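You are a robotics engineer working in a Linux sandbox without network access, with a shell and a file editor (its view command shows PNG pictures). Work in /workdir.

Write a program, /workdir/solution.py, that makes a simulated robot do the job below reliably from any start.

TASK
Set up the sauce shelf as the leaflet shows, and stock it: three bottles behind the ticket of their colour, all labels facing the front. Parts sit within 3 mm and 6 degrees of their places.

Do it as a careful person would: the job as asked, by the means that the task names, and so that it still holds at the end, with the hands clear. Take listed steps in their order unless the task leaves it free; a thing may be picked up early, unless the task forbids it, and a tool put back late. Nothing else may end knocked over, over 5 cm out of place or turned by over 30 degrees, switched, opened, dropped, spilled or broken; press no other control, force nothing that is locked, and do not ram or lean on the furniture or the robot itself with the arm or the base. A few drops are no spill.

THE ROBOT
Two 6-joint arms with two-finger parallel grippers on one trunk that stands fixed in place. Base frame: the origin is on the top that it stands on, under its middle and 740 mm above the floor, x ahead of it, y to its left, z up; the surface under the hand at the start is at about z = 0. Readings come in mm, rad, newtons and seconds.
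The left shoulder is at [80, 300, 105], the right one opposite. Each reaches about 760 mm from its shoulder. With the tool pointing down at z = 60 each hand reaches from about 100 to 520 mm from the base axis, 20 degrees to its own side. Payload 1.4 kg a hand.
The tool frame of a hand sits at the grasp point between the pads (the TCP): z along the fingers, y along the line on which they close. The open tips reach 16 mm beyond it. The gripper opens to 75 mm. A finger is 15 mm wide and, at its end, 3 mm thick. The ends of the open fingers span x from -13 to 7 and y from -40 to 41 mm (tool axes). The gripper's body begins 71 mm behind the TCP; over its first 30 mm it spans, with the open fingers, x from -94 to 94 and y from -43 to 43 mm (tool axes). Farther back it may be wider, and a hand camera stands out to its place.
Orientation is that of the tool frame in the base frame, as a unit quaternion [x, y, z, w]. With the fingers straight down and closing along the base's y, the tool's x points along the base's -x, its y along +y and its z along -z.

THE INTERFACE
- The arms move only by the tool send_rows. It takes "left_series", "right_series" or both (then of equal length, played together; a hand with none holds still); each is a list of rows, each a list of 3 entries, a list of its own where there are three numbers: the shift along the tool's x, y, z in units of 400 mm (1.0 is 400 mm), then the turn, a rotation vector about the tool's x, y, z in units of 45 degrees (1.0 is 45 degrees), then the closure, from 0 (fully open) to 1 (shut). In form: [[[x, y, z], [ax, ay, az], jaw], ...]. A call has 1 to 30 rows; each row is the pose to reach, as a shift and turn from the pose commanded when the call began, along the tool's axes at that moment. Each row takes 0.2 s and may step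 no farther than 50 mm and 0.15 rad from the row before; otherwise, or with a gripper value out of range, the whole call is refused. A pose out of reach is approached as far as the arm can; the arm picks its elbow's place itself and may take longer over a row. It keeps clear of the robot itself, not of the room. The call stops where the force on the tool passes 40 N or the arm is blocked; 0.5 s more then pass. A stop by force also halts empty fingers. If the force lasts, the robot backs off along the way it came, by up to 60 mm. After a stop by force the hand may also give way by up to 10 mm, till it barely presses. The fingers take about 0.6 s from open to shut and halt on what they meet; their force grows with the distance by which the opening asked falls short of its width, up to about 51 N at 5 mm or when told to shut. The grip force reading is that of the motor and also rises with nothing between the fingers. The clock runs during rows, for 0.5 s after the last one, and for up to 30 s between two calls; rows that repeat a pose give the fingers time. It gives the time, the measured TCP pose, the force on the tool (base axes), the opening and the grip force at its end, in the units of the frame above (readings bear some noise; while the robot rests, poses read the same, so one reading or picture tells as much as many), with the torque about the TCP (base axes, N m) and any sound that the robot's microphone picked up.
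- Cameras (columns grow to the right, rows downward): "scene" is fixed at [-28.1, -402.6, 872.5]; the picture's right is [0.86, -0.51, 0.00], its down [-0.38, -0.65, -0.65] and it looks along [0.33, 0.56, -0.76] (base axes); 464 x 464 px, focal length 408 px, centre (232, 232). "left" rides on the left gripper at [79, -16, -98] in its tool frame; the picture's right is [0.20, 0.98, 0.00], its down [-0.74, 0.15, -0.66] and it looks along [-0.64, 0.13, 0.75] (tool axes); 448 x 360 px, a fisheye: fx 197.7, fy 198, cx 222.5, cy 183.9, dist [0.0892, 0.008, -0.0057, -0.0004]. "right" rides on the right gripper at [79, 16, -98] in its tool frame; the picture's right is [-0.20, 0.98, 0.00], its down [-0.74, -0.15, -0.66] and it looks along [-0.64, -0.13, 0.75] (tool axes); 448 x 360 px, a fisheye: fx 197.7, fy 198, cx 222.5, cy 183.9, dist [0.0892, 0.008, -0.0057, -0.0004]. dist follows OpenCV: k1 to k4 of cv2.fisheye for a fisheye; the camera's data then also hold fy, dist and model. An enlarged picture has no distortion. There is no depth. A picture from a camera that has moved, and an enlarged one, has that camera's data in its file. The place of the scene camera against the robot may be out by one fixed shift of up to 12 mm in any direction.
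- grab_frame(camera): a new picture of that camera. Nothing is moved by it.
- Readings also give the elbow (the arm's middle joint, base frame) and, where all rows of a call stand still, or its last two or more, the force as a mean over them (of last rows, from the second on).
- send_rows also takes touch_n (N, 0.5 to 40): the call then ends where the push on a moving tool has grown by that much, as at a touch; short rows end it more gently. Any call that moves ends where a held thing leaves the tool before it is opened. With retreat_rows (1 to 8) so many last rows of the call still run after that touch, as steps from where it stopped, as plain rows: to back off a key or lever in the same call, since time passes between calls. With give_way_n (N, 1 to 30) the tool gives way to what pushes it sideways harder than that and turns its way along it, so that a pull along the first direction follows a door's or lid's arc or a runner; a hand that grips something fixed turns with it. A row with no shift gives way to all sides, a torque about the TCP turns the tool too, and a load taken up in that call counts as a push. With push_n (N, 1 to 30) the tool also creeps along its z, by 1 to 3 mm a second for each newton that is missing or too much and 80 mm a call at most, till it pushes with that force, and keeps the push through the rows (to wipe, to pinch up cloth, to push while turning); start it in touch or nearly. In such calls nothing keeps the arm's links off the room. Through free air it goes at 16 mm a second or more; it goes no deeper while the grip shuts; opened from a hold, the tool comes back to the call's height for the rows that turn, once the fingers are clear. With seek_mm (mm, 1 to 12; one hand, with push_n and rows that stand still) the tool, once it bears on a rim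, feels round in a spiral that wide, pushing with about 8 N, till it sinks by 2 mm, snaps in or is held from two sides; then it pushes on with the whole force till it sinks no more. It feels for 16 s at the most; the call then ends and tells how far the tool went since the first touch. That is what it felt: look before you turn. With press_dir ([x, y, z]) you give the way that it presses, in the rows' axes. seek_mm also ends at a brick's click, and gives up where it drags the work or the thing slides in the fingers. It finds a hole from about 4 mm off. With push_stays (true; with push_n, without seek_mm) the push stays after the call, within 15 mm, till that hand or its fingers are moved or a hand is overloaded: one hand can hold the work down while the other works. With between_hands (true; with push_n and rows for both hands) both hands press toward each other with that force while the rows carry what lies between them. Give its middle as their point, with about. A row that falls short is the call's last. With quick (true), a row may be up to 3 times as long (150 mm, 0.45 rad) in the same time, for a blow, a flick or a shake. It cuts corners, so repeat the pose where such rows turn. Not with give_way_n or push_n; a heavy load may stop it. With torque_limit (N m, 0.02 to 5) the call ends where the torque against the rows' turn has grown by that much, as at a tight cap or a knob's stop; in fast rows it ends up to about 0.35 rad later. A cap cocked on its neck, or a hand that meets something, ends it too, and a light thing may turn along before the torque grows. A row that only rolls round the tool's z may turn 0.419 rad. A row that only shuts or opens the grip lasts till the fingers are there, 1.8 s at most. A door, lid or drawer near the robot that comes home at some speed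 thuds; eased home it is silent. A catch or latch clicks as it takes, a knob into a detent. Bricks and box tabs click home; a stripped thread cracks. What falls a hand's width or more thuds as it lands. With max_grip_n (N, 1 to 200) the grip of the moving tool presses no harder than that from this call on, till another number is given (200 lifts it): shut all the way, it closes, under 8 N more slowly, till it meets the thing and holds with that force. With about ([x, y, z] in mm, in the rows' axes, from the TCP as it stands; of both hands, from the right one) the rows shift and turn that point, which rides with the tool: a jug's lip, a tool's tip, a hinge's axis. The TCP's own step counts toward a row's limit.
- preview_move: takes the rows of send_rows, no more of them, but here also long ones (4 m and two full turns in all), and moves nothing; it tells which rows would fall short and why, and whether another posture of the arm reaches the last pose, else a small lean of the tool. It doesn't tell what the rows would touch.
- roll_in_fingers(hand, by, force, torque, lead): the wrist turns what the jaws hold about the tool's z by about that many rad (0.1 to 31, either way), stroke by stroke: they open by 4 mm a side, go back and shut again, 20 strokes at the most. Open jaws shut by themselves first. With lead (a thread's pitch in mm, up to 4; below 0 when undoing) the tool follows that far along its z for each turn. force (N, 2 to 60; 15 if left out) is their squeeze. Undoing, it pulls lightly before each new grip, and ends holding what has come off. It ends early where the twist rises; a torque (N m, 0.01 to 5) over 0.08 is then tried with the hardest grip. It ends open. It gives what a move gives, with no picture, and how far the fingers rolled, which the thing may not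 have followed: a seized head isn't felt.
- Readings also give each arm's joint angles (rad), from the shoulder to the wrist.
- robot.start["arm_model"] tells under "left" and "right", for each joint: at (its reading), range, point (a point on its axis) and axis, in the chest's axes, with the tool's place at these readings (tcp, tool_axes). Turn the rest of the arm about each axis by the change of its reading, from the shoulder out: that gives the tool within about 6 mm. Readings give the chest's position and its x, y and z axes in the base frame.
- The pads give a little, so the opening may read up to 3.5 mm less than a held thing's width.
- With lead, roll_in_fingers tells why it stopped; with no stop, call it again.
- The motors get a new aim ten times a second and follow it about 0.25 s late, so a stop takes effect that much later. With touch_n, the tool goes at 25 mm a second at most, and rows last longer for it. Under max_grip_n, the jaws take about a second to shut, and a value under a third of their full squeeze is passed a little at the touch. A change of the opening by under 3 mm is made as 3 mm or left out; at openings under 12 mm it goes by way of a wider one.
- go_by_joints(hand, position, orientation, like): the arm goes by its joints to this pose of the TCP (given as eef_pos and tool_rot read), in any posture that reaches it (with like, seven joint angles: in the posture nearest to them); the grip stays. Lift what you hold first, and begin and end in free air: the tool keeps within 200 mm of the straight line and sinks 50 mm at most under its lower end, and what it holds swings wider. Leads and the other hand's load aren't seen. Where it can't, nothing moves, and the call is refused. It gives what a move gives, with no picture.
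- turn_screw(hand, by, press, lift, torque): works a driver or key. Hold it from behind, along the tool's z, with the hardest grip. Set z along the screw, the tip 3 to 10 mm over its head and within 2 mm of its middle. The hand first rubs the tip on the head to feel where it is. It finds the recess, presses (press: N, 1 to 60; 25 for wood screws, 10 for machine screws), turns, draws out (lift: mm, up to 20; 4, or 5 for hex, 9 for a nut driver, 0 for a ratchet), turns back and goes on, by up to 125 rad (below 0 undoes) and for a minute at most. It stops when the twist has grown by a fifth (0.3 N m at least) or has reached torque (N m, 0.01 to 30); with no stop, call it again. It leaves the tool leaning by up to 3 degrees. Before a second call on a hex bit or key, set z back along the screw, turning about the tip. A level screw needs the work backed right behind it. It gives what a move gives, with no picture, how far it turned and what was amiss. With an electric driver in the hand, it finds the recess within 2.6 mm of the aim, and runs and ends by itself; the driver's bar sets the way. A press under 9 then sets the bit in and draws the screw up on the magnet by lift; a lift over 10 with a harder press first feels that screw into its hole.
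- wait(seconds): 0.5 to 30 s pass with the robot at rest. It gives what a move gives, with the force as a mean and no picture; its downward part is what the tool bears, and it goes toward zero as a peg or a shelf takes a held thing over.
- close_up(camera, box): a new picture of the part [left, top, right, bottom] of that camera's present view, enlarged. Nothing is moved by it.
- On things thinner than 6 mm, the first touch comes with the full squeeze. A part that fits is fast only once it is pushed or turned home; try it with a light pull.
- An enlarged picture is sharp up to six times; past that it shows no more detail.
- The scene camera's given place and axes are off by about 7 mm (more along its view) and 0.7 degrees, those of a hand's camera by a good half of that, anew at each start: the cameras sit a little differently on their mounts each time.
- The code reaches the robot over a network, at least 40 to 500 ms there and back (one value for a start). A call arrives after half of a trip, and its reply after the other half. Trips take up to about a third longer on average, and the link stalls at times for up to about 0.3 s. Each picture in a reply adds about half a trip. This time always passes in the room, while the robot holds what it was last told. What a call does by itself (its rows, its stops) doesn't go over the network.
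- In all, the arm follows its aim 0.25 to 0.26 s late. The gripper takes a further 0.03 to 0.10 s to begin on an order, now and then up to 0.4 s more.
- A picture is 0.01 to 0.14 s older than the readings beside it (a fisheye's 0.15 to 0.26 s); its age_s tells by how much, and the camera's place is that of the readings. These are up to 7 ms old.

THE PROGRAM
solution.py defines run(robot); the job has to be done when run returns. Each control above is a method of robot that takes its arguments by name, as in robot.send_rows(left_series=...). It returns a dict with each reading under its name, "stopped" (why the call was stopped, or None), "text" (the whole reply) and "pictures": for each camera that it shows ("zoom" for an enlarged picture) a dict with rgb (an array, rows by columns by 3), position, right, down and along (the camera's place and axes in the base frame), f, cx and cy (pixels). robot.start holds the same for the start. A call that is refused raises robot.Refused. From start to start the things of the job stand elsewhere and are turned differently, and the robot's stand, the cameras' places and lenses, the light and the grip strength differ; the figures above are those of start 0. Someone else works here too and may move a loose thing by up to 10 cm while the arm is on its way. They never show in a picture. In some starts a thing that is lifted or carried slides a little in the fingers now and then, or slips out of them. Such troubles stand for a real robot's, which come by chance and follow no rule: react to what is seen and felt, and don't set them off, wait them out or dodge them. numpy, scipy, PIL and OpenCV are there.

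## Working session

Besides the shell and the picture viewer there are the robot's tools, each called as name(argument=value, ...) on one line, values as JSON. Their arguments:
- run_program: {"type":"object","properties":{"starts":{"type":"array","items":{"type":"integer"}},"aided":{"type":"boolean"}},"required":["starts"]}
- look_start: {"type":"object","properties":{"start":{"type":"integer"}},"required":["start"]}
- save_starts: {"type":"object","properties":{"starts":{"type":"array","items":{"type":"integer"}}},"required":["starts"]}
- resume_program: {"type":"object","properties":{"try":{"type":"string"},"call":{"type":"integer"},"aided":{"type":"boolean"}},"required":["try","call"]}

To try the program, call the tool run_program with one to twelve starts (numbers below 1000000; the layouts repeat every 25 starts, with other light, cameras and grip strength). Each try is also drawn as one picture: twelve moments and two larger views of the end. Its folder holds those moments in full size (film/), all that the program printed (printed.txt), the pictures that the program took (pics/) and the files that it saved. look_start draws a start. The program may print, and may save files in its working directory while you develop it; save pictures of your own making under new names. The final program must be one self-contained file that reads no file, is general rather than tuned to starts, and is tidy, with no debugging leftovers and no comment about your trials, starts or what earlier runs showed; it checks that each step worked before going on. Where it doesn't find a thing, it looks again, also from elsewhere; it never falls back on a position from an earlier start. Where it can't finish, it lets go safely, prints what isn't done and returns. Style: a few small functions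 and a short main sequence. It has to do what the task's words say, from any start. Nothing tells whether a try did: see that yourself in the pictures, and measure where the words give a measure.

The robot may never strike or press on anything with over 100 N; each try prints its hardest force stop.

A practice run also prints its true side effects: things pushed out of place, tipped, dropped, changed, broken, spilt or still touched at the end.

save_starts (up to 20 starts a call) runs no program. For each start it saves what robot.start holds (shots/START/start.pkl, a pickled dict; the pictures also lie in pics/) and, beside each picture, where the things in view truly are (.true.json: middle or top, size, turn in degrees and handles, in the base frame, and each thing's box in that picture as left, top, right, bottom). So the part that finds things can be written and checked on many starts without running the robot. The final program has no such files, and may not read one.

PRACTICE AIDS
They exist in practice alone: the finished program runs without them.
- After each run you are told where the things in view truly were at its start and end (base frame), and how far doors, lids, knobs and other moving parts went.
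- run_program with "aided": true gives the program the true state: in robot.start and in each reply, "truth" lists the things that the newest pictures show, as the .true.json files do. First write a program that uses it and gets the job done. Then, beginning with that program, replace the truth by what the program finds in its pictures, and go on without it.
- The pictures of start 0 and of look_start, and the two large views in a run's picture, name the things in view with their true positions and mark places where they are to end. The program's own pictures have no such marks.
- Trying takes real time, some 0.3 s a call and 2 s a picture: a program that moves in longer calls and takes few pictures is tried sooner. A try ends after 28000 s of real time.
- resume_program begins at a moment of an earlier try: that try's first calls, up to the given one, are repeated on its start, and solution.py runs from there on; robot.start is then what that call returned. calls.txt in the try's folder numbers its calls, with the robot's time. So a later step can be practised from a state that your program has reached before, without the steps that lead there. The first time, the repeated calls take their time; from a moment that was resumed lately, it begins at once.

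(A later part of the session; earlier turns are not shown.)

```bash
cd /workdir && cat src/sight.py src/body.py
```

```text
from belief import *

SWELL = 0.2
BENCH_COLOUR = np.array([0.5, 0.625, 0.55])


class Picture:
    """A picture with its lens; T is the best estimate of where it was taken from."""

    def __init__(self, data, camera):
        self.rgb, self.camera, self.T = np.asarray(data["rgb"]), camera, camera.T
        self.f = np.array([data["f"], data.get("fy", data["f"])])
        self.centre = np.array([data["cx"], data["cy"]]) - 0.5
        self.dist = data.get("dist")
        self.smooth = cv2.GaussianBlur(self.rgb.astype(np.float32), (0, 0), 0.5)
        self.clear = np.ones(self.rgb.shape[:2], np.uint8)
        if self.dist is not None:
            self.clear = cv2.circle(self.clear * 0, tuple(int(v) for v in self.centre), 226, 1, -1)
        self.clear[:2] = self.clear[-2:] = self.clear[:, :2] = self.clear[:, -2:] = 0

    def project(self, P):
        """Pixels of points in the camera's frame."""
        if self.dist is None:
            return np.clip(P[..., :2] / np.maximum(P[..., 2:], 1e-3) * self.f + self.centre, -9000, 9000)
        r = norm(P[..., :2]) + 1e-9
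        angle = np.minimum(np.arctan2(r, P[..., 2]), 1.5)
        scale = angle * np.polyval([*self.dist[::-1], 1], angle * angle) / r
        return P[..., :2] * scale[..., None] * self.f + self.centre

    def shrunk(self, factor):
        small, size = copy.copy(self), (np.array(self.clear.shape[::-1]) / factor).astype(int)
        scale = size / self.clear.shape[::-1]
        small.f, small.centre = self.f * scale, (self.centre + 0.5) * scale - 0.5
        small.smooth, small.clear = (cv2.resize(image, size, interpolation=cv2.INTER_AREA) for image in (self.smooth, self.clear))
        return small

    def see(self, points):
        return self.project((points - self.T[:3, 3]) @ self.T[:3, :3])

    def mask(self, centres, radii):
        """Marks the hull of some spheres as hidden."""
        corners = np.array(list(itertools.product((-0.65, 0.65), repeat=3)))
        P = carry(inv(self.T), (centres[:, None] + radii[:, None, None] * corners).reshape(-1, 3))
        if (P[:, 2] > 15).any():
            hull = cv2.convexHull(self.project(P[P[:, 2] > 15]).astype(np.int32))
            cv2.fillConvexPoly(self.clear, hull, 0)

    def shows(self, uv):
        return sample(self.clear, uv, cv2.INTER_NEAREST) > 0

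    def balanced(self):
        """Colours in which the deck is white, judged by the green of the bench."""
        rgb = cv2.GaussianBlur(self.rgb.astype(np.float32), (0, 0), 0.6)
        r, g, b = np.moveaxis(rgb + 4, 2, 0)
        bench = (g > 1.08 * r) & (g < 1.7 * r) & (g > 1.03 * b) & (g < 1.55 * b) & (g > 55)
        if bench.mean() > 0.08:
            self.camera.white = np.percentile(rgb[bench], 60, axis=0) / BENCH_COLOUR
        return rgb / self.camera.white.astype(np.float32)

    def colours(self):
        """How well each pixel fits each of the colours that spots can have."""
        r, g, b = np.moveaxis(self.balanced() + 0.04, 2, 0)
        red, blue, top = np.log(r / g), np.log(b / g), np.maximum(np.maximum(r, g), b)
        plain = ramp(red, -0.16, -0.1) * ramp(red, 0.22, 0.14) * ramp(blue, -0.3, -0.18)
        around = cv2.morphologyEx(g, cv2.MORPH_CLOSE, np.ones((9, 9)))
        return [plain * ramp(g, 0.55, 0.7),
                ramp(red, 0.1, 0.18) * ramp(red, 0.65, 0.5) * ramp(blue, -0.15, -0.25) * ramp(blue, -1.0, -0.8),
                ramp(red, 0.45, 0.7),
                ramp(top, 0.55, 0.4) * ramp(abs(red), 0.35, 0.2) * ramp(abs(blue), 0.5, 0.3),
                ramp(red, -0.42, -0.6),
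                ramp(blue, -0.7, -1.0) * ramp(red, 0.5, 0.35) * ramp(red, -0.3, -0.15),
                ramp(red, -0.08, -0.14) * ramp(red, -0.5, -0.38) * ramp(g, 0.22, 0.32),
                ramp(around - g, 0.05, 0.3) * ramp(around, 0.65, 0.8)]


def sample(image, uv, how=cv2.INTER_LINEAR):
    """Values of an image at an array of pixels."""
    rows = uv.reshape(-1 if uv.ndim > 2 else 1, uv.shape[-2], 2).astype(np.float32)
    if not rows.size:
        return np.zeros(uv.shape[:-1] + image.shape[2:])
    return cv2.remap(image, rows, None, how).reshape(uv.shape[:-1] + image.shape[2:])


def behind(points, eye, T, boxes, margin):
    """Which points are hidden from the eye by boxes at pose T."""
    a = carry(inv(T), points)
    d = at(inv(T), eye) - a
    a = (a + d * (1.5 / norm(d))[:, None])[:, None] - boxes[:, :3]
    half = boxes[:, 3:6] + [margin, margin, min(margin, 0.0)] - np.outer(boxes[:, 6], [0.1, 0.1, 0])
    with np.errstate(divide="ignore", invalid="ignore"):
        t1, t2 = (-half - a) / d[:, None], (half - a) / d[:, None]
    enter, leave = np.minimum(t1, t2).max(2), np.maximum(t1, t2).min(2)
    return ((enter < leave) & (leave > 0) & (enter < 1)).any(1)


def edges_in_view(picture, things, C, around):
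    """The things' edge samples that show from C; around holds all things' poses in that frame.

    A last column tells which of them are outlines, which are nearly always seen."""
    E = np.vstack([np.c_[carry(around[t], t.shape.edges[:, :3]),
                         (t.shape.edges[:, 3:12].reshape(-1, 3) @ around[t][:3, :3].T).reshape(-1, 9),
                         t.shape.edges[:, 12], np.full(len(t.shape.edges), i)] for i, t in enumerate(things)])
    eye = inv(C)[:3, 3]
    to_eye = (eye - E[:, :3]) / norm(eye - E[:, :3])[:, None]
    first, second = (E[:, 6:9] * to_eye).sum(1), (E[:, 9:12] * to_eye).sum(1)
    seen = np.choose(E[:, 12].astype(int), [(first > 0) | (second > 0), first * second < 0, first > 0.2])
    seen &= (abs((E[:, 3:6] * to_eye).sum(1)) < 0.97) & picture.shows(picture.project(carry(C, E[:, :3])))
    for other, T in around.items():
        own = E[:, 13] == (things.index(other) if other in things else -1)
        for these, margin in ((seen & ~own, 1.0), (seen & own, -0.4 - other.shape.boxes[0, 6] / 5)):
            if these.any():
                seen[these] = ~behind(E[these, :3], eye, T, other.shape.boxes, margin)
    E[:, 13] = (first * second < 0) | (E[:, 12] == RIM)
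    return E[seen]


def pixel_motion(picture, C, points):
    """Pixels of a thing's points, and how they move with its twist."""
    P = carry(C, points)
    uv = picture.project(P)
    shift = (picture.project(P[:, None] + 0.05 * C[:3, :3].T) - uv[:, None]).swapaxes(1, 2) / 0.05
    return uv, np.concatenate([shift, np.cross(points[:, None], shift)], 2)


def steps_across(picture, C, E, doubt):
    """For each edge sample, the colour steps near it: offsets, weights and their bright sides."""
    uv, motion = pixel_motion(picture, C, E[:, :3])
    along = (motion[:, :, :3] @ E[:, 3:6, None])[..., 0]
    along /= norm(along)[:, None] + 1e-9
    across = along[:, ::-1] * [-1, 1]
    across *= np.sign(np.einsum("ni,nij,nj->n", across, motion[:, :, :3], E[:, 9:12]) + 1e-9)[:, None]
    J = np.einsum("ni,nij->nj", across, motion)
    reach = np.clip(3 * norm(J @ doubt), 2.0, 16.0)
    s = np.arange(-np.ceil(reach.max()) - 1.25, np.ceil(reach.max()) + 1.3, 0.5)
    line = uv[:, None] + s[:, None] * across[:, None]
    profile = np.log(sum(sample(picture.smooth, line + k * along[:, None]) for k in (-1, 0, 1)) / 3 + 20)
    step, s = profile[:, 3:] - profile[:, :-3], (s[3:] + s[:-3]) / 2
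    bright = step.mean(2)
    size = np.sqrt(bright ** 2 + 3 * step.var(2))
    size = np.where(E[:, 12:13] == RIM, np.maximum(bright, 0), size)
    a, b, c = size[:, :-2], size[:, 1:-1], size[:, 2:]
    offset = s[1:-1] + 0.25 * (a - c) / np.minimum(a - 2 * b + c, -1e-6)
    peak = (b >= a) & (b > c) & (abs(s[1:-1]) < reach[:, None]) & picture.shows(line[:, 2:-3])
    weight = peak * ramp(b, 0.02, 0.12) * (0.6 + 0.4 * ramp(b, 0.1, 0.5))
    best = np.argsort(-weight, 1)[:, :4 if reach.max() > 4 else 2]
    return J, *(np.take_along_axis(v, best, 1) for v in (offset * peak, weight, np.sign(bright[:, 1:-1])))


def root(covariance):
    values, vectors = np.linalg.eigh(covariance)
    return vectors * np.sqrt(np.maximum(values, 0))


def nearest_steps(predicted, offset, weight, width):
    """Gives each sample to the colour steps near its predicted offset: their weight and mean."""
    share = weight * np.exp(-0.5 * ((offset - predicted[..., None]) / width) ** 2)
    return share.max(-1), (share ** 2 * offset).sum(-1) / ((share ** 2).sum(-1) + 1e-12)


def best_shift(J, offset, weight, rng):
    """The shift, in units of its doubt, that lays the most samples on colour steps."""
    wide, trust = np.percentile(norm(J), 70), min(1.0, 50 / len(J))
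    z = np.zeros((1, 6))
    if wide > 0.7:
        z = np.vstack([z, 1.2 * rng.standard_normal((int(min(900, 120 * wide ** 2)), 6))])
    for width, keep in zip(np.geomspace(max(wide / 2.5, 0.9), 0.55, 6), (40, 20, 12, 8, 4, 1)):
        w, s = nearest_steps(z @ J.T, offset, weight, width)
        best = np.argsort(0.3 * (z * z).sum(1) - trust * w.sum(1))[:keep]
        w, s = w[best] * trust / width ** 2, s[best]
        z = np.linalg.solve((J.T * w[:, None]) @ J + np.eye(6), ((w * s) @ J)[..., None])[..., 0]
    return z[0]


Match = namedtuple("Match", "C H b count share")


def match_edges(picture, things, C, doubt, around, rng):
    """Fits the things' edges to the picture, starting at C; doubt is a root of its covariance."""
    E = edges_in_view(picture, things, C, around)
    if len(E) < 8:
        return Match(C, None, None, 0, 0.0)
    for _ in range(5):
        wide = np.percentile(norm(pixel_motion(picture, C, E[:, :3])[1] @ doubt), 70)
        J, offset, weight, _ = steps_across(picture.shrunk(min(wide / 4, 8)) if wide > 5 else picture, C, E, doubt)
        C = C @ twist(doubt @ best_shift(J @ doubt, offset, weight, rng))
        doubt = doubt * min(1.0, max(0.35, 0.7 / wide))
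        if wide < 1.0:
            break
    E = edges_in_view(picture, things, C, around)
    if len(E) < 8:
        return Match(C, None, None, 0, 0.0)
    J, offset, weight, bright = steps_across(picture, C, E, np.zeros((6, 6)))
    mm = norm(J[:, :3])
    w, s = nearest_steps(np.zeros(len(E)), offset, weight, np.hypot(0.6, 0.25 * mm)[:, None])
    share = np.average(w > 0.25, weights=0.3 + E[:, 13])
    w = w * min(1.0, 50 / len(E)) / (0.35 ** 2 + (0.15 * mm) ** 2)
    # Glare moves edges toward their dark side, and rounded corners move them inward.
    glare = np.take_along_axis(bright, abs(offset - s[:, None]).argmin(1)[:, None], 1)
    J = np.c_[J, 0.25 * glare, SWELL * (J[:, :3] * (E[:, 6:9] + E[:, 9:12])).sum(1) * (E[:, 12] != RIM)]
    H, b = (J.T * w) @ J, J.T @ (w * s)
    bias = H[:6, 6:] @ np.linalg.inv(H[6:, 6:] + np.eye(2))
    H, b = H[:6, :6] - bias @ H[6:, :6], b[:6] - bias @ b[6:]
    blur = np.linalg.inv(np.eye(6) + H * spread(0.3 / np.median(mm), 0) ** 2)
    return Match(C, blur @ H, blur @ b, len(E), share)


def colour_score(maps, S, uv):
    return sum(sample(maps[int(c)], uv[..., S[:, 3] == c, :]) @ S[S[:, 3] == c, 4] for c in set(S[:, 3]))


def match_colours(picture, S, C, doubt, rng):
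    """Narrows a wide doubt down by the colour spots S; returns the new pose and doubt."""
    maps = [m * picture.clear for m in picture.colours()]
    z, scatter = np.zeros(6), 1.3 * np.eye(6)
    for _ in range(7):
        uv, motion = pixel_motion(picture, C @ twist(doubt @ z), S[:, :3])
        blur = max(0.8, 0.2 * np.median(norm(motion @ doubt @ scatter)))
        blurred = {c: cv2.GaussianBlur(maps[int(c)], (0, 0), blur) for c in set(S[:, 3])}
        tries = rng.standard_normal((1500, 6)) @ scatter.T
        score = colour_score(blurred, S, uv + (tries @ (motion @ doubt).reshape(-1, 6).T).reshape(1500, -1, 2))
        best = tries[np.argsort(0.006 * ((z + tries) ** 2).sum(1) - score / abs(S[:, 4]).sum() * 2)[:60]]
        z, scatter = z + best.mean(0), root(np.cov(best.T) + 0.15 * scatter @ scatter.T)
    pixels_left = max(3.0, 3.0 * np.median(norm(motion[..., :3])))
    return C @ twist(doubt @ z), doubt * min(1.0, pixels_left / np.median(norm(motion @ doubt)))


def score_map(pictures, S, middle, span, yaws, cell):
    """How well the spots S fit the pictures at each yaw and each place of a square of the bench."""
    pad = int(norm(S[:, :2]).max() / cell) + 1
    size = int(2 * span / cell) + 1
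    axis = (np.arange(size + 2 * pad) - pad) * cell - span
    grid = np.stack(np.meshgrid(middle[0] + axis, middle[1] + axis, [0.0], indexing="ij"), -1)[:, :, 0]
    levels = np.round(S[:, 2] / 6) * 6
    layers = {key: 0.0 for key in zip(levels, S[:, 3])}
    cover = {level: 0.4 for level in levels}
    for picture in pictures:
        maps = picture.colours()
        for level in cover:
            points = (grid + [0, 0, level]).astype(np.float32)
            uv, rays = picture.see(points), points - picture.T[:3, 3]
            seen = picture.shows(uv) * ramp(-rays[..., 2] / norm(rays), 0.15, 0.5)
            cover[level] = cover[level] + seen
            for colour in set(S[levels == level, 3]):
                layers[level, colour] = layers[level, colour] + seen * sample(maps[int(colour)], uv)
    layers = {key: cv2.GaussianBlur(np.float32(layer / cover[key[0]]), (0, 0), 0.7) for key, layer in layers.items()}
    scores = np.zeros((len(yaws), size, size), np.float32)
    for score, yaw in zip(scores, yaws):
        shifts = np.round(carry(flat(0, 0, yaw), S[:, :3])[:, :2] / cell).astype(int) + pad
        for (i, j), level, spot in zip(shifts, levels, S):
            score += np.float32(spot[4]) * layers[level, spot[3]][i:i + size, j:j + size]
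    return scores / S[S[:, 4] > 0, 4].sum(), grid[pad:-pad, pad:-pad]


def likely_places(pictures, S, middle, span, yaws, cell, count=1, apart=45.0, taken=None):
    """The best places for a thing with the spots S, as (score, pose); taken rules points out."""
    scores, grid = score_map(pictures, S, middle, span, yaws, cell)
    best, found = scores.max(0), []
    if taken:
        best[taken(grid.reshape(-1, 3)).reshape(best.shape)] = -9
    for _ in range(count):
        i, j = np.unravel_index(best.argmax(), best.shape)
        found.append((best[i, j], flat(*grid[i, j, :2], yaws[scores[:, i, j].argmax()])))
        best[norm(grid - grid[i, j]) < apart] = -9
    return found
from sight import *

PLAY = np.array([0.003, 0.003, 0.003, 0.004, 0.004, 0.004])
JITTER = np.array([0.001, 0.0006, 0.0006, 0.0008, 0.0015, 0.001])


def finger_balls():
    """Spheres (x, y from the pad's face, z, radius) that fill one finger."""
    rows = []
    for h in (-14, -7, 0, 8, 17, 28, 40, 52, 62):
        r = np.interp(h, (-16, 0, 40, 55), (1.6, 3, 7, 14))
        far = np.interp(h, (-16, 28, 47, 55), (-4, -45, -70, -93))
        rows += [(x, r, -h, r) for x in np.linspace(8 - r, far + r, max(2, round((8 - far) / max(9, 1.7 * r))))]
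    return np.array(rows)


FINGER = finger_balls()
PALM = np.array([(x, y, -82, 15) for x in (-80, -55, -29, -3) for y in (-30, -10, 10, 30)])
NECK = np.array([(-44, 0, -h, 31) for h in (112, 140, 168)])
BRACKET = np.array([(89, 18, -111, 19), (62, 11, -122, 14), (36, 6, -127, 13), (8, 2, -127, 14)])
LINKS = ((0, 1, 6, 40), (1, 2, 6, 38), (2, 3, 2, 36), (3, 4, 2, 37))
GROUPS = np.cumsum([len(FINGER)] * 2 + [len(PALM), len(NECK), len(BRACKET)] + [n for _, _, n, _ in LINKS[:-1]])


def balls(side, q, gap):
    """Centres and radii of spheres that fill the arm and its gripper."""
    T, points = chain(side, q)
    finger, mirror = FINGER + [0, gap / 2, 0, 0], np.array([1, -1, 1, 1])
    hand = np.vstack([finger, finger * mirror, PALM, NECK, BRACKET * mirror if side == "left" else BRACKET])
    centres, radii = [carry(T, hand[:, :3])], [hand[:, 3]]
    for a, b, count, radius in LINKS:
        share = np.arange(1, count + 1)[:, None] / count
        centres.append(points[..., a, None, :] * (1 - share) + points[..., b, None, :] * share)
        radii.append(np.full(count, radius))
    return np.concatenate(centres, -2), np.concatenate(radii)


def camera_pose(data):
    axes = Rotation.from_matrix(np.array([data["right"], data["down"], data["along"]]).T)
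    return pose(data["position"], axes.as_matrix())


class Arm:
    """What is known of one arm: its readings and, from the belief, where it truly is."""

    def __init__(self, belief, side, start):
        self.belief, self.side, self.held = belief, side, None
        self.offset, self.play = belief.add(rad([0.6, 0.6, 0.7, 2.8, 2.3, 2.3])), belief.add(PLAY)
        self.base = belief.add(np.full(3, 3.0))
        # The readings are about right for the TCP straight ahead, whatever the wrist's errors.
        ahead = ik(side, pose(BASE[side] + [340, 0, 120], DOWN))[0]
        self.lever = -DOWN @ jacobian(side, ahead)[:3] * [0, 0, 0, 1, 1, 1]
        self.read = joints_of(side, start[side + "_joint angles"])
        self.command, self.opening = self.read, 75.0
        self.take(start)
        mount = inv(fk(side, self.read)) @ camera_pose(start["pictures"][side])
        self.camera = Frame(belief, self, mount, spread(5, 0.45))

    def take(self, reply):
        read = joints_of(self.side, reply[self.side + "_joint angles"])
        moved = abs(read - self.read).max()
        if moved > 0.0015:
            keep = np.exp(-moved / 0.25)
            self.belief.fade(self.play, keep, np.hypot(PLAY * np.sqrt(1 - keep ** 2), JITTER))
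            self.belief.fade(self.offset, 1.0, np.full(6, 0.0008 * np.sqrt(moved)))
        self.read, self.gap = read, reply[self.side + "_finger_gap"]

    @property
    def error(self):
        return self.belief.x[self.offset] + self.belief.x[self.play]

    @property
    def q(self):
        return self.read + self.error

    @property
    def shift(self):
        return self.belief.x[self.base] + self.lever @ self.belief.x[self.offset]

    @property
    def T(self):
        return self.fk(self.q)

    def fk(self, q):
        return pose(self.shift) @ fk(self.side, q)

    def ik(self, T):
        q, margin = ik(self.side, pose(-self.shift) @ T)
        read = q - self.belief.x[self.offset]
        return q, np.minimum(margin + 0.04, np.minimum(read - LOW, HIGH - read).min(-1))

    def balls(self, q, gap):
        centres, radii = balls(self.side, q, gap)
        return centres + self.shift, radii

    def screws(self):
        S = np.zeros((6, len(self.belief.x)))
        S[:, self.offset] = S[:, self.play] = adjoint(self.T) @ jacobian(self.side, self.q)
        S[:3, self.offset] += self.lever
        S[:3, self.base] = np.eye(3)
        return S


SEATED = spread((0.4, 0.4, 0.2), (1.5, 0.1, 0.3))


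def on_bench(mm, degrees):
    return spread((mm, mm, 1.5), (0.15, 0.15, degrees))


class Cell:
    """The work cell as far as it is known, and the cameras that tell about it."""

    def __init__(self, robot):
        self.robot, self.belief, self.rng = robot, Belief(), np.random.default_rng(1)
        self.arms = {side: Arm(self.belief, side, robot.start) for side in BASE}
        self.cameras = {side: arm.camera for side, arm in self.arms.items()}
        self.cameras["scene"] = Frame(self.belief, None, camera_pose(robot.start["pictures"]["scene"]), spread(10, 0.8))
        for camera in self.cameras.values():
            camera.white = np.full(3, 200.0)
        self.lenses = {name: Picture(robot.start["pictures"][name], camera) for name, camera in self.cameras.items()}
        self.things, self.bounds = [], {}

    def add(self, shape, parent, local, sigma):
        self.things.append(Frame(self.belief, parent, local, sigma, shape))
        return self.things[-1]

    def take(self, reply):
        for arm in self.arms.values():
            arm.take(reply)
        return reply

    def snap(self, name, box=None):
        reply = self.robot.grab_frame(camera=name) if box is None else self.robot.close_up(camera=name, box=box)
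        picture = Picture(reply["pictures"][name if box is None else "zoom"], self.cameras[name])
        picture.name, picture.read = name, self.arms[name].read if name in self.arms else None
        for side, arm in self.arms.items():
            picture.mask(BASE[side] + np.array([[0, 0, 20], [0, 0, 110]]), np.array([60.0, 60.0]))
            centres, radii = arm.balls(arm.q, arm.gap)
            for i, group in enumerate(np.split(np.arange(len(radii)), GROUPS)):
                if side != name or i < 4:
                    picture.mask(centres[group], radii[group] + (1.5 if side == name else 10))
        return picture

    def zoom(self, name, points):
        """A picture that is enlarged as far as it can be with these points in it."""
        lens = self.lenses[name]
        uv, size = lens.project(carry(inv(lens.camera.T), points)), np.array(lens.rgb.shape[1::-1])
        low, high = np.clip(uv.min(0) - 12, 0, size - 60), np.clip(uv.max(0) + 12, 60, size)
        side = max(*(high - low), 76)
        corner = np.clip((low + high - side) / 2, 0, size - side).astype(int)
        return self.snap(name, [*corner.tolist(), *(corner + int(side)).tolist()] if side < 300 else None)

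    def other(self, arm):
        return next(other for other in self.arms.values() if other is not arm)

    def remove(self, thing):
        self.things = [t for t in self.things if t not in self.family(thing)]

    def named(self, *words):
        return [t for t in self.things if any(word in t.shape.name for word in words)]

    def family(self, thing):
        """A thing and all that sits on it."""
        return [thing] + [t for child in self.things if child.parent is thing for t in self.family(child)]

    def spots_of(self, thing):
        return np.vstack([np.c_[carry(inv(thing.T) @ t.T, t.shape.spots[:, :3]), t.shape.spots[:, 3:]]
                          for t in self.family(thing)])

    def match(self, picture, thing, whole=False):
        """Looks for a thing, or for it and all on it, near where it is believed to be."""
        C, A = self.belief.between(picture.camera, thing)
        doubt = root(A @ self.belief.P @ A.T + np.diag(spread(0.5, 0.1) ** 2))
        back = inv(thing.T)
        around = {t: back @ t.T for t in self.things}
        S = self.spots_of(thing)
        S, starts = S[picture.shows(picture.project(carry(C, S[:, :3])))], [(C, doubt)]
        if norm(doubt[:3]).max() > 7:
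            starts += [(C, doubt / 2)] + [match_colours(picture, S, C, doubt, self.rng) for _ in range(len(S) > 12)]
        matches = [match_edges(picture, self.family(thing) if whole else [thing], *start, around, self.rng) for start in starts]
        return max(matches, key=lambda match: match.share * match.count ** 0.2)

    def locate(self, picture, thing, whole=False, share=0.6, count=20):
        """Refines the belief by a thing's edges in a new picture; tells whether they were found."""
        match = self.match(picture, thing, whole)
        if match.count < count or match.share < share:
            return False
        self.belief.update(picture.camera, thing, match.C, match.H, match.b)
        picture.T = picture.camera.T
        return True
```

```bash
cd /workdir && cat src/label.py src/room.py src/motion.py
```

```text
from body import *

LABEL_ANGLES, LABEL_HEIGHTS = np.arange(-180.0, 180), np.arange(12, 76, 0.5)
PAPER_AND_INK = {"green bottle": ((0.1, 0.45, 0.18), (0.7, 0.75, 0.65)),
                 "yellow bottle": ((0.75, 0.6, 0.07), (0.15, 0.12, 0.05)),
                 "black bottle": ((0.12, 0.15, 0.14), (0.75, 0.7, 0.5))}


def label_print(name):
    """The side of a bottle, unrolled: patches of (from, to) degrees, (from, to) height and colour."""
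    paper, ink = np.array(PAPER_AND_INK[name])
    letters = [(a - 4, a + 4, 47.5, 55, 0.55) for a in (-43, -34, -24, -13, 2.2, 12.3, 22.5, 33.5, 44)]
    inked = [(-103, 103, 18.2, 69.6, 0), (-103, 103, 66.5, 67.5, 1), (-103, 103, 20.5, 21.5, 1), (-98, -74, 27, 62, 0.08),
             (-33, 33, 59, 62.5, 0.55), (-29, 29, 27.5, 33.5, 0.8), (-33, 33, 23, 25, 0.4), *letters]
    patches = [(*place, paper + share * (ink - paper)) for *place, share in inked]
    patches += [(-16, 6, 38.5, 43, (0.7, 0.13, 0.08)), (6, 18, 40, 43, (0.7, 0.13, 0.08)),
                (64.5, 99.5, 28.4, 48.8, 0.75), (66.5, 97, 33, 47.3, 0.4)]
    image = np.zeros((len(LABEL_HEIGHTS), len(LABEL_ANGLES), 3)) + (0.28, 0.15, 0.13)
    for a, b, low, high, colour in patches:
        image[np.ix_((LABEL_HEIGHTS >= low) & (LABEL_HEIGHTS < high), (LABEL_ANGLES >= a) & (LABEL_ANGLES < b))] = colour
    return image


def relief(image, weight):
    """Colours without the shading round the bottle."""
    image = np.log(cv2.GaussianBlur(image, (0, 0), 1.2) + 0.12)
    return image - (image * weight[..., None]).sum(0) / (weight.sum(0)[:, None] + 1e-6)


def unrolled(cell, picture, bottle):
    """The bottle's side as the picture shows it: its points, colours and how well each is seen."""
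    normals = np.c_[np.sin(rad(LABEL_ANGLES)), -np.cos(rad(LABEL_ANGLES)), 0 * LABEL_ANGLES]
    points = 25 * normals + LABEL_HEIGHTS[:, None, None] * UP
    C = inv(picture.T) @ bottle.T
    eye, uv = inv(C)[:3, 3], picture.project(carry(C, points))
    weight = ramp(((eye - points) * normals).sum(2) / norm(eye - points), 0.15, 0.5) * picture.shows(uv)
    for other in cell.things:
        if other is not bottle and norm(other.T[:3, 3] - bottle.T[:3, 3]) < 300:
            seen = weight > 0
            weight[seen] *= ~behind(points[seen], eye, inv(bottle.T) @ other.T, other.shape.boxes, 2.0)
    return points, sample(picture.balanced(), uv), weight


def round_about(a, b):
    """Sums of products of two unrolled sides, for each turn of the second."""
    return np.fft.irfft(np.fft.rfft(a, axis=1) * np.conj(np.fft.rfft(b, axis=1)), axis=1)


def match_label(cell, picture, bottle):
    """The label's best fit: its score, its lead over other turns, its turn, its rise and where it is seen."""
    points, colours, weight = unrolled(cell, picture, bottle)
    if weight.sum() < 1500:
        return 0.0, 0.0, 0.0, 0.0, None
    seen, printed = relief(colours, weight), relief(label_print(bottle.shape.name), np.ones(weight.shape))
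    rises, scores = np.arange(-10, 11), []
    for rise in rises:
        wanted = np.roll(printed, rise, 0)
        power = round_about(weight, (wanted ** 2).sum(2)).sum(0)
        scores.append(round_about(seen * weight[..., None], wanted).sum((0, 2)) / np.sqrt(power + 0.002 * weight.sum()))
    scores = np.array(scores) / np.sqrt((seen ** 2 * weight[..., None]).sum() + 1e-6)
    rise, shift = np.unravel_index(scores.argmax(), scores.shape)
    around = np.roll(scores.max(0), -shift)
    on_label = weight * np.roll(abs(LABEL_ANGLES) < 106, shift)
    middle = (points * on_label[..., None]).sum((0, 1)) / (on_label.sum() + 1e-6)
    return around[0], around[0] - around[20:-20].max(), wrap(rad(shift)), rises[rise] / 2, middle


def read_label(cell, picture, bottle):
    """Learns from a picture which way a bottle's label faces; tells whether it could be read."""
    score, lead, turned, rise, middle = match_label(cell, picture, bottle)
    if score < 0.58 or lead < 0.03:
        return False
    if abs(turned) > rad(5) or not bottle.labelled:
        cell.belief.fade(bottle.part, 1.0, [0, 0, 0, 0, 0, 3.0])
    C = inv(picture.T) @ bottle.T @ flat(0, 0, turned, rise)
    J = pixel_motion(picture, C, carry(flat(0, 0, -turned), [middle]))[1][0]
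    J /= 0.6 * norm(J[:, :3]).mean()
    cell.belief.update(picture.camera, bottle, C, J.T @ J, np.zeros(6))
    picture.T, bottle.labelled = picture.camera.T, True
    return True
from label import *

# For each sphere of an arm: the room that it needs, and how much any further room counts.
SIZES = np.diff([0, *GROUPS, GROUPS[-1] + LINKS[-1][2]])
NEED, WORTH = np.repeat([[2, 2, 8, 10, 8, 14, 14, 12, 12], [1, 1, 1, 1, 1, 6, 2, 1, 1]], SIZES, 1)
FAR, APART = 25.0, 34.0
SWING = np.array([400.0, 400.0, 350.0, 220.0, 180.0, 120.0])
RAISED = ((-0.3, 1.47, 1.42), (0.0, 1.15, 1.45), (0.25, 0.95, 1.45), (-0.2, 1.15, 1.45), (-0.6, 1.9, 1.45), (-0.65, 2.25, 1.4))
Load = namedtuple("Load", "shape in_hand")


def from_boxes(local, half, radius):
    """How far points, given from the middles of boxes, lie from them."""
    out = abs(local) - half
    side = norm(np.maximum(out[..., :2] + radius[..., None], 0)) - radius
    return np.hypot(np.maximum(side, 0), np.maximum(out[..., 2], 0))


def distances(points, T, boxes):
    """How far points lie from the nearest of the boxes at pose T."""
    return from_boxes(carry(inv(T), points)[..., None, :] - boxes[:, :3], boxes[:, 3:6], boxes[:, 6]).min(-1)


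def from_segment(points, a, b):
    along = (b - a)[..., None, :]
    points = points - a[..., None, :]
    share = np.clip((points * along).sum(-1) / (along * along).sum(-1), 0, 1)
    return norm(points - share[..., None] * along)


def outline(shape):
    points = shape.edges[:, :3]
    return points[np.unique(np.round(points / 16), axis=0, return_index=True)[1]]


def arm_boxes(arm, q):
    """An arm as an obstacle to the other one."""
    centres, radii = arm.balls(q, arm.opening)
    keep = np.r_[0:GROUPS[1]:5, GROUPS[1]:len(radii)]
    radii = radii[keep] + np.where(keep < GROUPS[1], 14, APART)
    return np.eye(4), np.c_[centres[keep], radii, radii, 0.85 * radii, radii]


class Room:
    """Tells how much room an arm has to spare in the cell as it is now."""

    def __init__(self, cell, arm, gap, load=None, skip=(), other_at=None):
        self.arm, self.gap, self.load = arm, gap, load
        self.points = carry(load.in_hand, outline(load.shape)) if load else np.zeros((0, 3))
        other = cell.other(arm)
        solids = [(t.T, t.shape.boxes) for t in cell.things if t not in skip and t is not arm.held]
        solids += [*cell.bounds.values(), arm_boxes(other, other.q if other_at is None else other_at)]
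        self.axes = np.vstack([np.tile(T[:3, :3], (len(boxes), 1, 1)) for T, boxes in solids])
        self.middle = np.vstack([carry(T, boxes[:, :3]) for T, boxes in solids])
        self.size = np.vstack([boxes[:, 3:] for _, boxes in solids])
        self.reach = (abs(self.axes) @ self.size[:, :3, None])[..., 0] + FAR

    def __call__(self, Q):
        return np.concatenate([np.zeros(0)] + [self.spare(Q[i:i + 40]) for i in range(0, len(Q), 40)])

    def spare(self, Q):
        centres, radii = self.arm.balls(Q, self.gap)
        centres = np.concatenate([centres, carry(self.arm.fk(Q), self.points)], 1)
        radii, worth = np.pad(radii + NEED, (0, len(self.points))), np.r_[WORTH, np.ones(len(self.points))]
        room = np.minimum(centres[..., 2] - radii, FAR)
        low, high = centres.min(0) - radii[:, None], centres.max(0) + radii[:, None]
        ball, solid = (abs((low + high)[:, None] / 2 - self.middle) < (high - low)[:, None] / 2 + self.reach).all(2).nonzero()
        if len(ball):
            local = (centres[:, ball].swapaxes(0, 1) - self.middle[solid, None]) @ self.axes[solid]
            far = from_boxes(local, self.size[solid, None, :3], self.size[solid, 3:]) - radii[ball, None]
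            balls_near, first = np.unique(ball, return_index=True)
            room[:, balls_near] = np.minimum(room[:, balls_near], np.minimum.reduceat(far, first).T)
        own, hand = chain(self.arm.side, Q)[1], np.r_[:GROUPS[4], len(NEED):len(radii)]
        for a, b, radius in ((own[:, 0] * [1, 1, 0], own[:, 0], 50), (own[:, 0], own[:, 1], 45)):
            room[:, hand] = np.minimum(room[:, hand], from_segment(centres[:, hand], a, b) - radii[hand] - radius)
        return (room * worth).min(1)


def way_length(a, b):
    return norm((a - b) * SWING)


def route(room, start, end, rng, efforts=(250, 500, 1000)):
    """Joint positions that lead from start to end with room to spare, or None."""
    arm, ends = room.arm, np.array([start, end])
    at_ends = np.minimum(room(ends) - 1.5, 4.0)

    def free(Q):
        fits = room(Q) >= np.minimum((at_ends + 0.15 * way_length(Q[:, None], ends)).min(1), 18.0)
        if room.load:
            upright = (arm.fk(np.vstack([ends, Q])) @ room.load.in_hand)[:, 2, 2]
            fits &= upright[2:] > min(0.75, upright[:2].min() - 0.1)
        return fits

    def joined(a, b):
        Q = np.linspace(a, b, int(way_length(a, b) / 10) + 2)
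        return free(Q[1::5]).all() and free(Q).all()

    if joined(start, end):
        return [end]
    first = arm.fk(start)
    line = [first @ twist(untwist(inv(first) @ arm.fk(end)) * share) for share in np.linspace(0, 1, 7)]
    line = arm.ik(np.array([raised(T, height) for T in line for height in (0, 40, 90)]))[0]
    over = [np.r_[q[0], posture + arm.error[1:4], q[4:]] for q in np.linspace(start, end, 4) for posture in RAISED]
    for count in efforts:
        along = np.clip(rng.uniform(-0.5, 1.5, (count, 1)), 0, 1)
        noise = rng.normal([0, -0.7, -0.1, 0.2, 0, 0], 0.8, (count, 6)) * rng.uniform(0.04, 0.5, (count, 1))
        nodes = np.clip(start + along * (end - start) + noise, LOW + 0.06 + arm.error, HIGH - 0.06 + arm.error)
        nodes = np.vstack([line, over, nodes])
        nodes = nodes[(arm.ik(arm.fk(nodes))[1] > 0.03) & (abs(arm.ik(arm.fk(nodes))[0] - nodes) < 0.01).all(1)]
        nodes = np.vstack([ends, nodes[free(nodes)][:20 + count // 4]])
        cost, known = way_length(nodes[:, None], nodes) + 40, set()
        for _ in range(count):
            before = dijkstra(csr_matrix(cost), indices=0, return_predecessors=True)[1]
            if before[1] < 0:
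                break
            path = [1]
            while path[0]:
                path.insert(0, before[path[0]])
            for i, j in zip(path, path[1:]):
                if (i, j) not in known and not joined(nodes[i], nodes[j]):
                    cost[i, j] = cost[j, i] = 0
                    for k in (i, j):
                        cost[k] *= 1.02 ** (k > 1)
                    break
                known.add((i, j))
            else:
                return list(nodes[path[1:]])
    return None
from room import *

STIFFNESS = np.array([80.0, 80.0, 80.0, 10.0, 10.0, 10.0]) * 1000
PARKED = {"left": np.array([1.0, -0.3, 1.47, 1.42, 0, 0]), "right": np.array([-1.0, -0.3, 1.47, 1.42, 0, 0])}


class Setback(Exception):
    """A step did not work out."""


def load_of(arm):
    return Load(arm.held.shape, arm.held.on_parent) if arm.held else None


def room_of(cell, arm, skip=()):
    return Room(cell, arm, max(arm.gap, arm.opening), load_of(arm), skip)


def commands_for(arm, Q):
    """The commands that bring the soft joints to Q, with what the hand carries."""
    commands = Q - arm.error
    if arm.held:
        middle = arm.held.on_parent @ [*arm.held.shape.boxes[0, :3], 1]
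        heights = (fk(arm.side, Q[..., None, :] + 1e-4 * np.eye(7, 6, -1)) @ middle)[..., 2]
        commands = commands + WEIGHTS.get(arm.held.shape.name, 0.0) * (heights[..., 1:] - heights[..., :1]) * 1e4 / STIFFNESS
    return commands


def jump(cell, arm, command):
    T = fk(arm.side, command)
    cell.take(cell.robot.go_by_joints(hand=arm.side, position=T[:3, 3].tolist(), like=joints_to(arm.side, command.tolist()),
                                      orientation=Rotation.from_matrix(T[:3, :3]).as_quat().tolist()))
    arm.command = command


def play(cell, arm, commands):
    """Sends commanded joint angles as rows."""
    commands = np.clip(commands, LOW + 0.002, HIGH - 0.002)
    for chunk in np.split(commands, range(22, len(commands), 22)):
        steps = [untwist(T) for T in inv(fk(arm.side, arm.command)) @ fk(arm.side, chunk)]
        rows = [[(x[:3] / 400).tolist(), (x[3:] / rad(45)).tolist(), 1 - arm.opening / 75] for x in steps]
        reply = cell.take(cell.robot.send_rows(**{arm.side + "_series": rows}))
        arm.command = chunk[-1]
        if reply["stopped"] or "out of reach" in reply["text"]:
            arm.command = np.clip(arm.read, LOW + 0.002, HIGH - 0.002)
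            with contextlib.suppress(cell.robot.Refused):
                jump(cell, arm, arm.command)
            raise Setback(f"the {arm.side} arm stopped short ({reply['stopped'] or 'out of reach'})")


def grip(cell, arm, opening, rows=1):
    arm.opening = float(opening)
    play(cell, arm, [arm.command] * rows)


def follow(cell, arm, path, mm=36.0):
    """Moves through joint positions, so many mm a row, with a soft start and end."""
    path = [arm.q, *path]
    dense = np.vstack([np.linspace(a, b, 2 + int(way_length(a, b) / 5)) for a, b in zip(path, path[1:])])
    T = fk(arm.side, dense)
    turned = Rotation.from_matrix((inv(T[:-1]) @ T[1:])[:, :3, :3]).magnitude()
    done = np.r_[0, np.cumsum(np.maximum(norm(np.diff(T[:, :3, 3], axis=0)) / mm, turned / 0.115))]
    count = int(done[-1] + 3)
    pace = np.cumsum(np.minimum(np.minimum(np.arange(count), np.arange(count)[::-1]) * 0.35 + 0.3, 1))
    share = np.r_[pace / pace[-1], 1]
    Q = np.array([np.interp(share * done[-1], done, column) for column in dense.T]).T
    strain = arm.command - commands_for(arm, arm.q)
    play(cell, arm, commands_for(arm, Q) + strain * (1 - share[:, None]))


def straight(start, end):
    x = untwist(inv(start) @ end)
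    return [start @ twist(x * share) for share in np.linspace(0, 1, 2 + int(norm(x[:3]) / 10))[1:]]


def glide(cell, arm, *poses, mm=14.0):
    """Moves the tool along straight lines."""
    poses = [arm.T, *poses]
    Q, margin = arm.ik(np.array([T for a, b in zip(poses, poses[1:]) for T in straight(a, b)]))
    if margin.min() < -0.03:
        raise Setback(f"a pose is out of the {arm.side} arm's reach")
    follow(cell, arm, Q, mm)


def nudge(cell, arm, T, mm=6.0):
    """Moves a short way to T, leaning on the joints' friction as hard as it has taken so far."""
    goal = arm.ik(T)[0]
    free = commands_for(arm, goal)
    command = free + np.clip(arm.command + goal - arm.q - free, -0.035, 0.035)
    play(cell, arm, np.linspace(arm.command, command, 2 + int(way_length(arm.command, command) / mm))[1:])


def settle(cell, arm, T, points=((0, 0, 0), (50, 0, 0)), within=1.0, tries=3):
    """Nudges until these points of the tool are where they are at pose T."""
    for _ in range(tries):
        if (norm(carry(T, points) - carry(arm.T, points)) > within).any():
            nudge(cell, arm, T)


def travel(cell, arm, q, skip=()):
    path = route(room_of(cell, arm, skip), arm.q, q, cell.rng)
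    if path is None:
        raise Setback(f"no free way for the {arm.side} arm")
    follow(cell, arm, path)


def park(cell, arm):
    if abs(arm.read - PARKED[arm.side]).max() > 0.06:
        travel(cell, arm, PARKED[arm.side] + arm.error)


def rise(cell, arm):
    """Takes the arm from where it starts up and back, before anything is known of the bench."""
    pan, start = arm.read[0], fk(arm.side, arm.read)[:3, 3]
    jump(cell, arm, ik(arm.side, pose(start + [0, 0, 45], tool_axes(pan, 0.15)))[0])
    glide(cell, arm, pose(start + [0, 0, 145], tool_axes(pan, 0.65)), mm=30)
    follow(cell, arm, [np.r_[pan, PARKED[arm.side][1:]]])


def viewpoints(cell, arm, point, distance, liking):
    """Free joint positions from which the hand's camera sees a point, the best first."""
    pan = np.arctan2(*(point - BASE[arm.side])[1::-1])
    Q = cell.rng.uniform([pan - 0.9, -1.0, 0.6, 0.2, -0.9, -1.9], [pan + 0.9, 1.2, 2.7, 1.45, 0.9, 1.9], (30000, 6))
    Q = Q[((Q - arm.error > LOW + 0.06) & (Q - arm.error < HIGH - 0.06)).all(1)]
    T = arm.fk(Q)
    eyes = (T @ arm.camera.on_parent)[:, :3, 3]
    rays, far = point - eyes, norm(point - eyes)
    facing = (T[:, :3, :3] @ [-0.35, 0, 0.937] * rays).sum(1) / far
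    score = 10 * facing - abs(far - distance) / 120 + liking(Q, rays / far[:, None])
    Q = Q[np.argsort(-score + 9 * (facing < 0.9))[:400]]
    return Q[room_of(cell, arm)(Q) > 12]


def look_from(cell, arm, point, distance=260, liking=lambda Q, rays: -rays[:, 2]):
    """Takes the hand to where its camera sees the point well."""
    park(cell, cell.other(arm))
    for q in viewpoints(cell, arm, np.asarray(point, float), distance, liking)[:4]:
        path = route(room_of(cell, arm), arm.q, q, cell.rng, (250,))
        if path is not None:
            follow(cell, arm, path)
            return True
    return False
```

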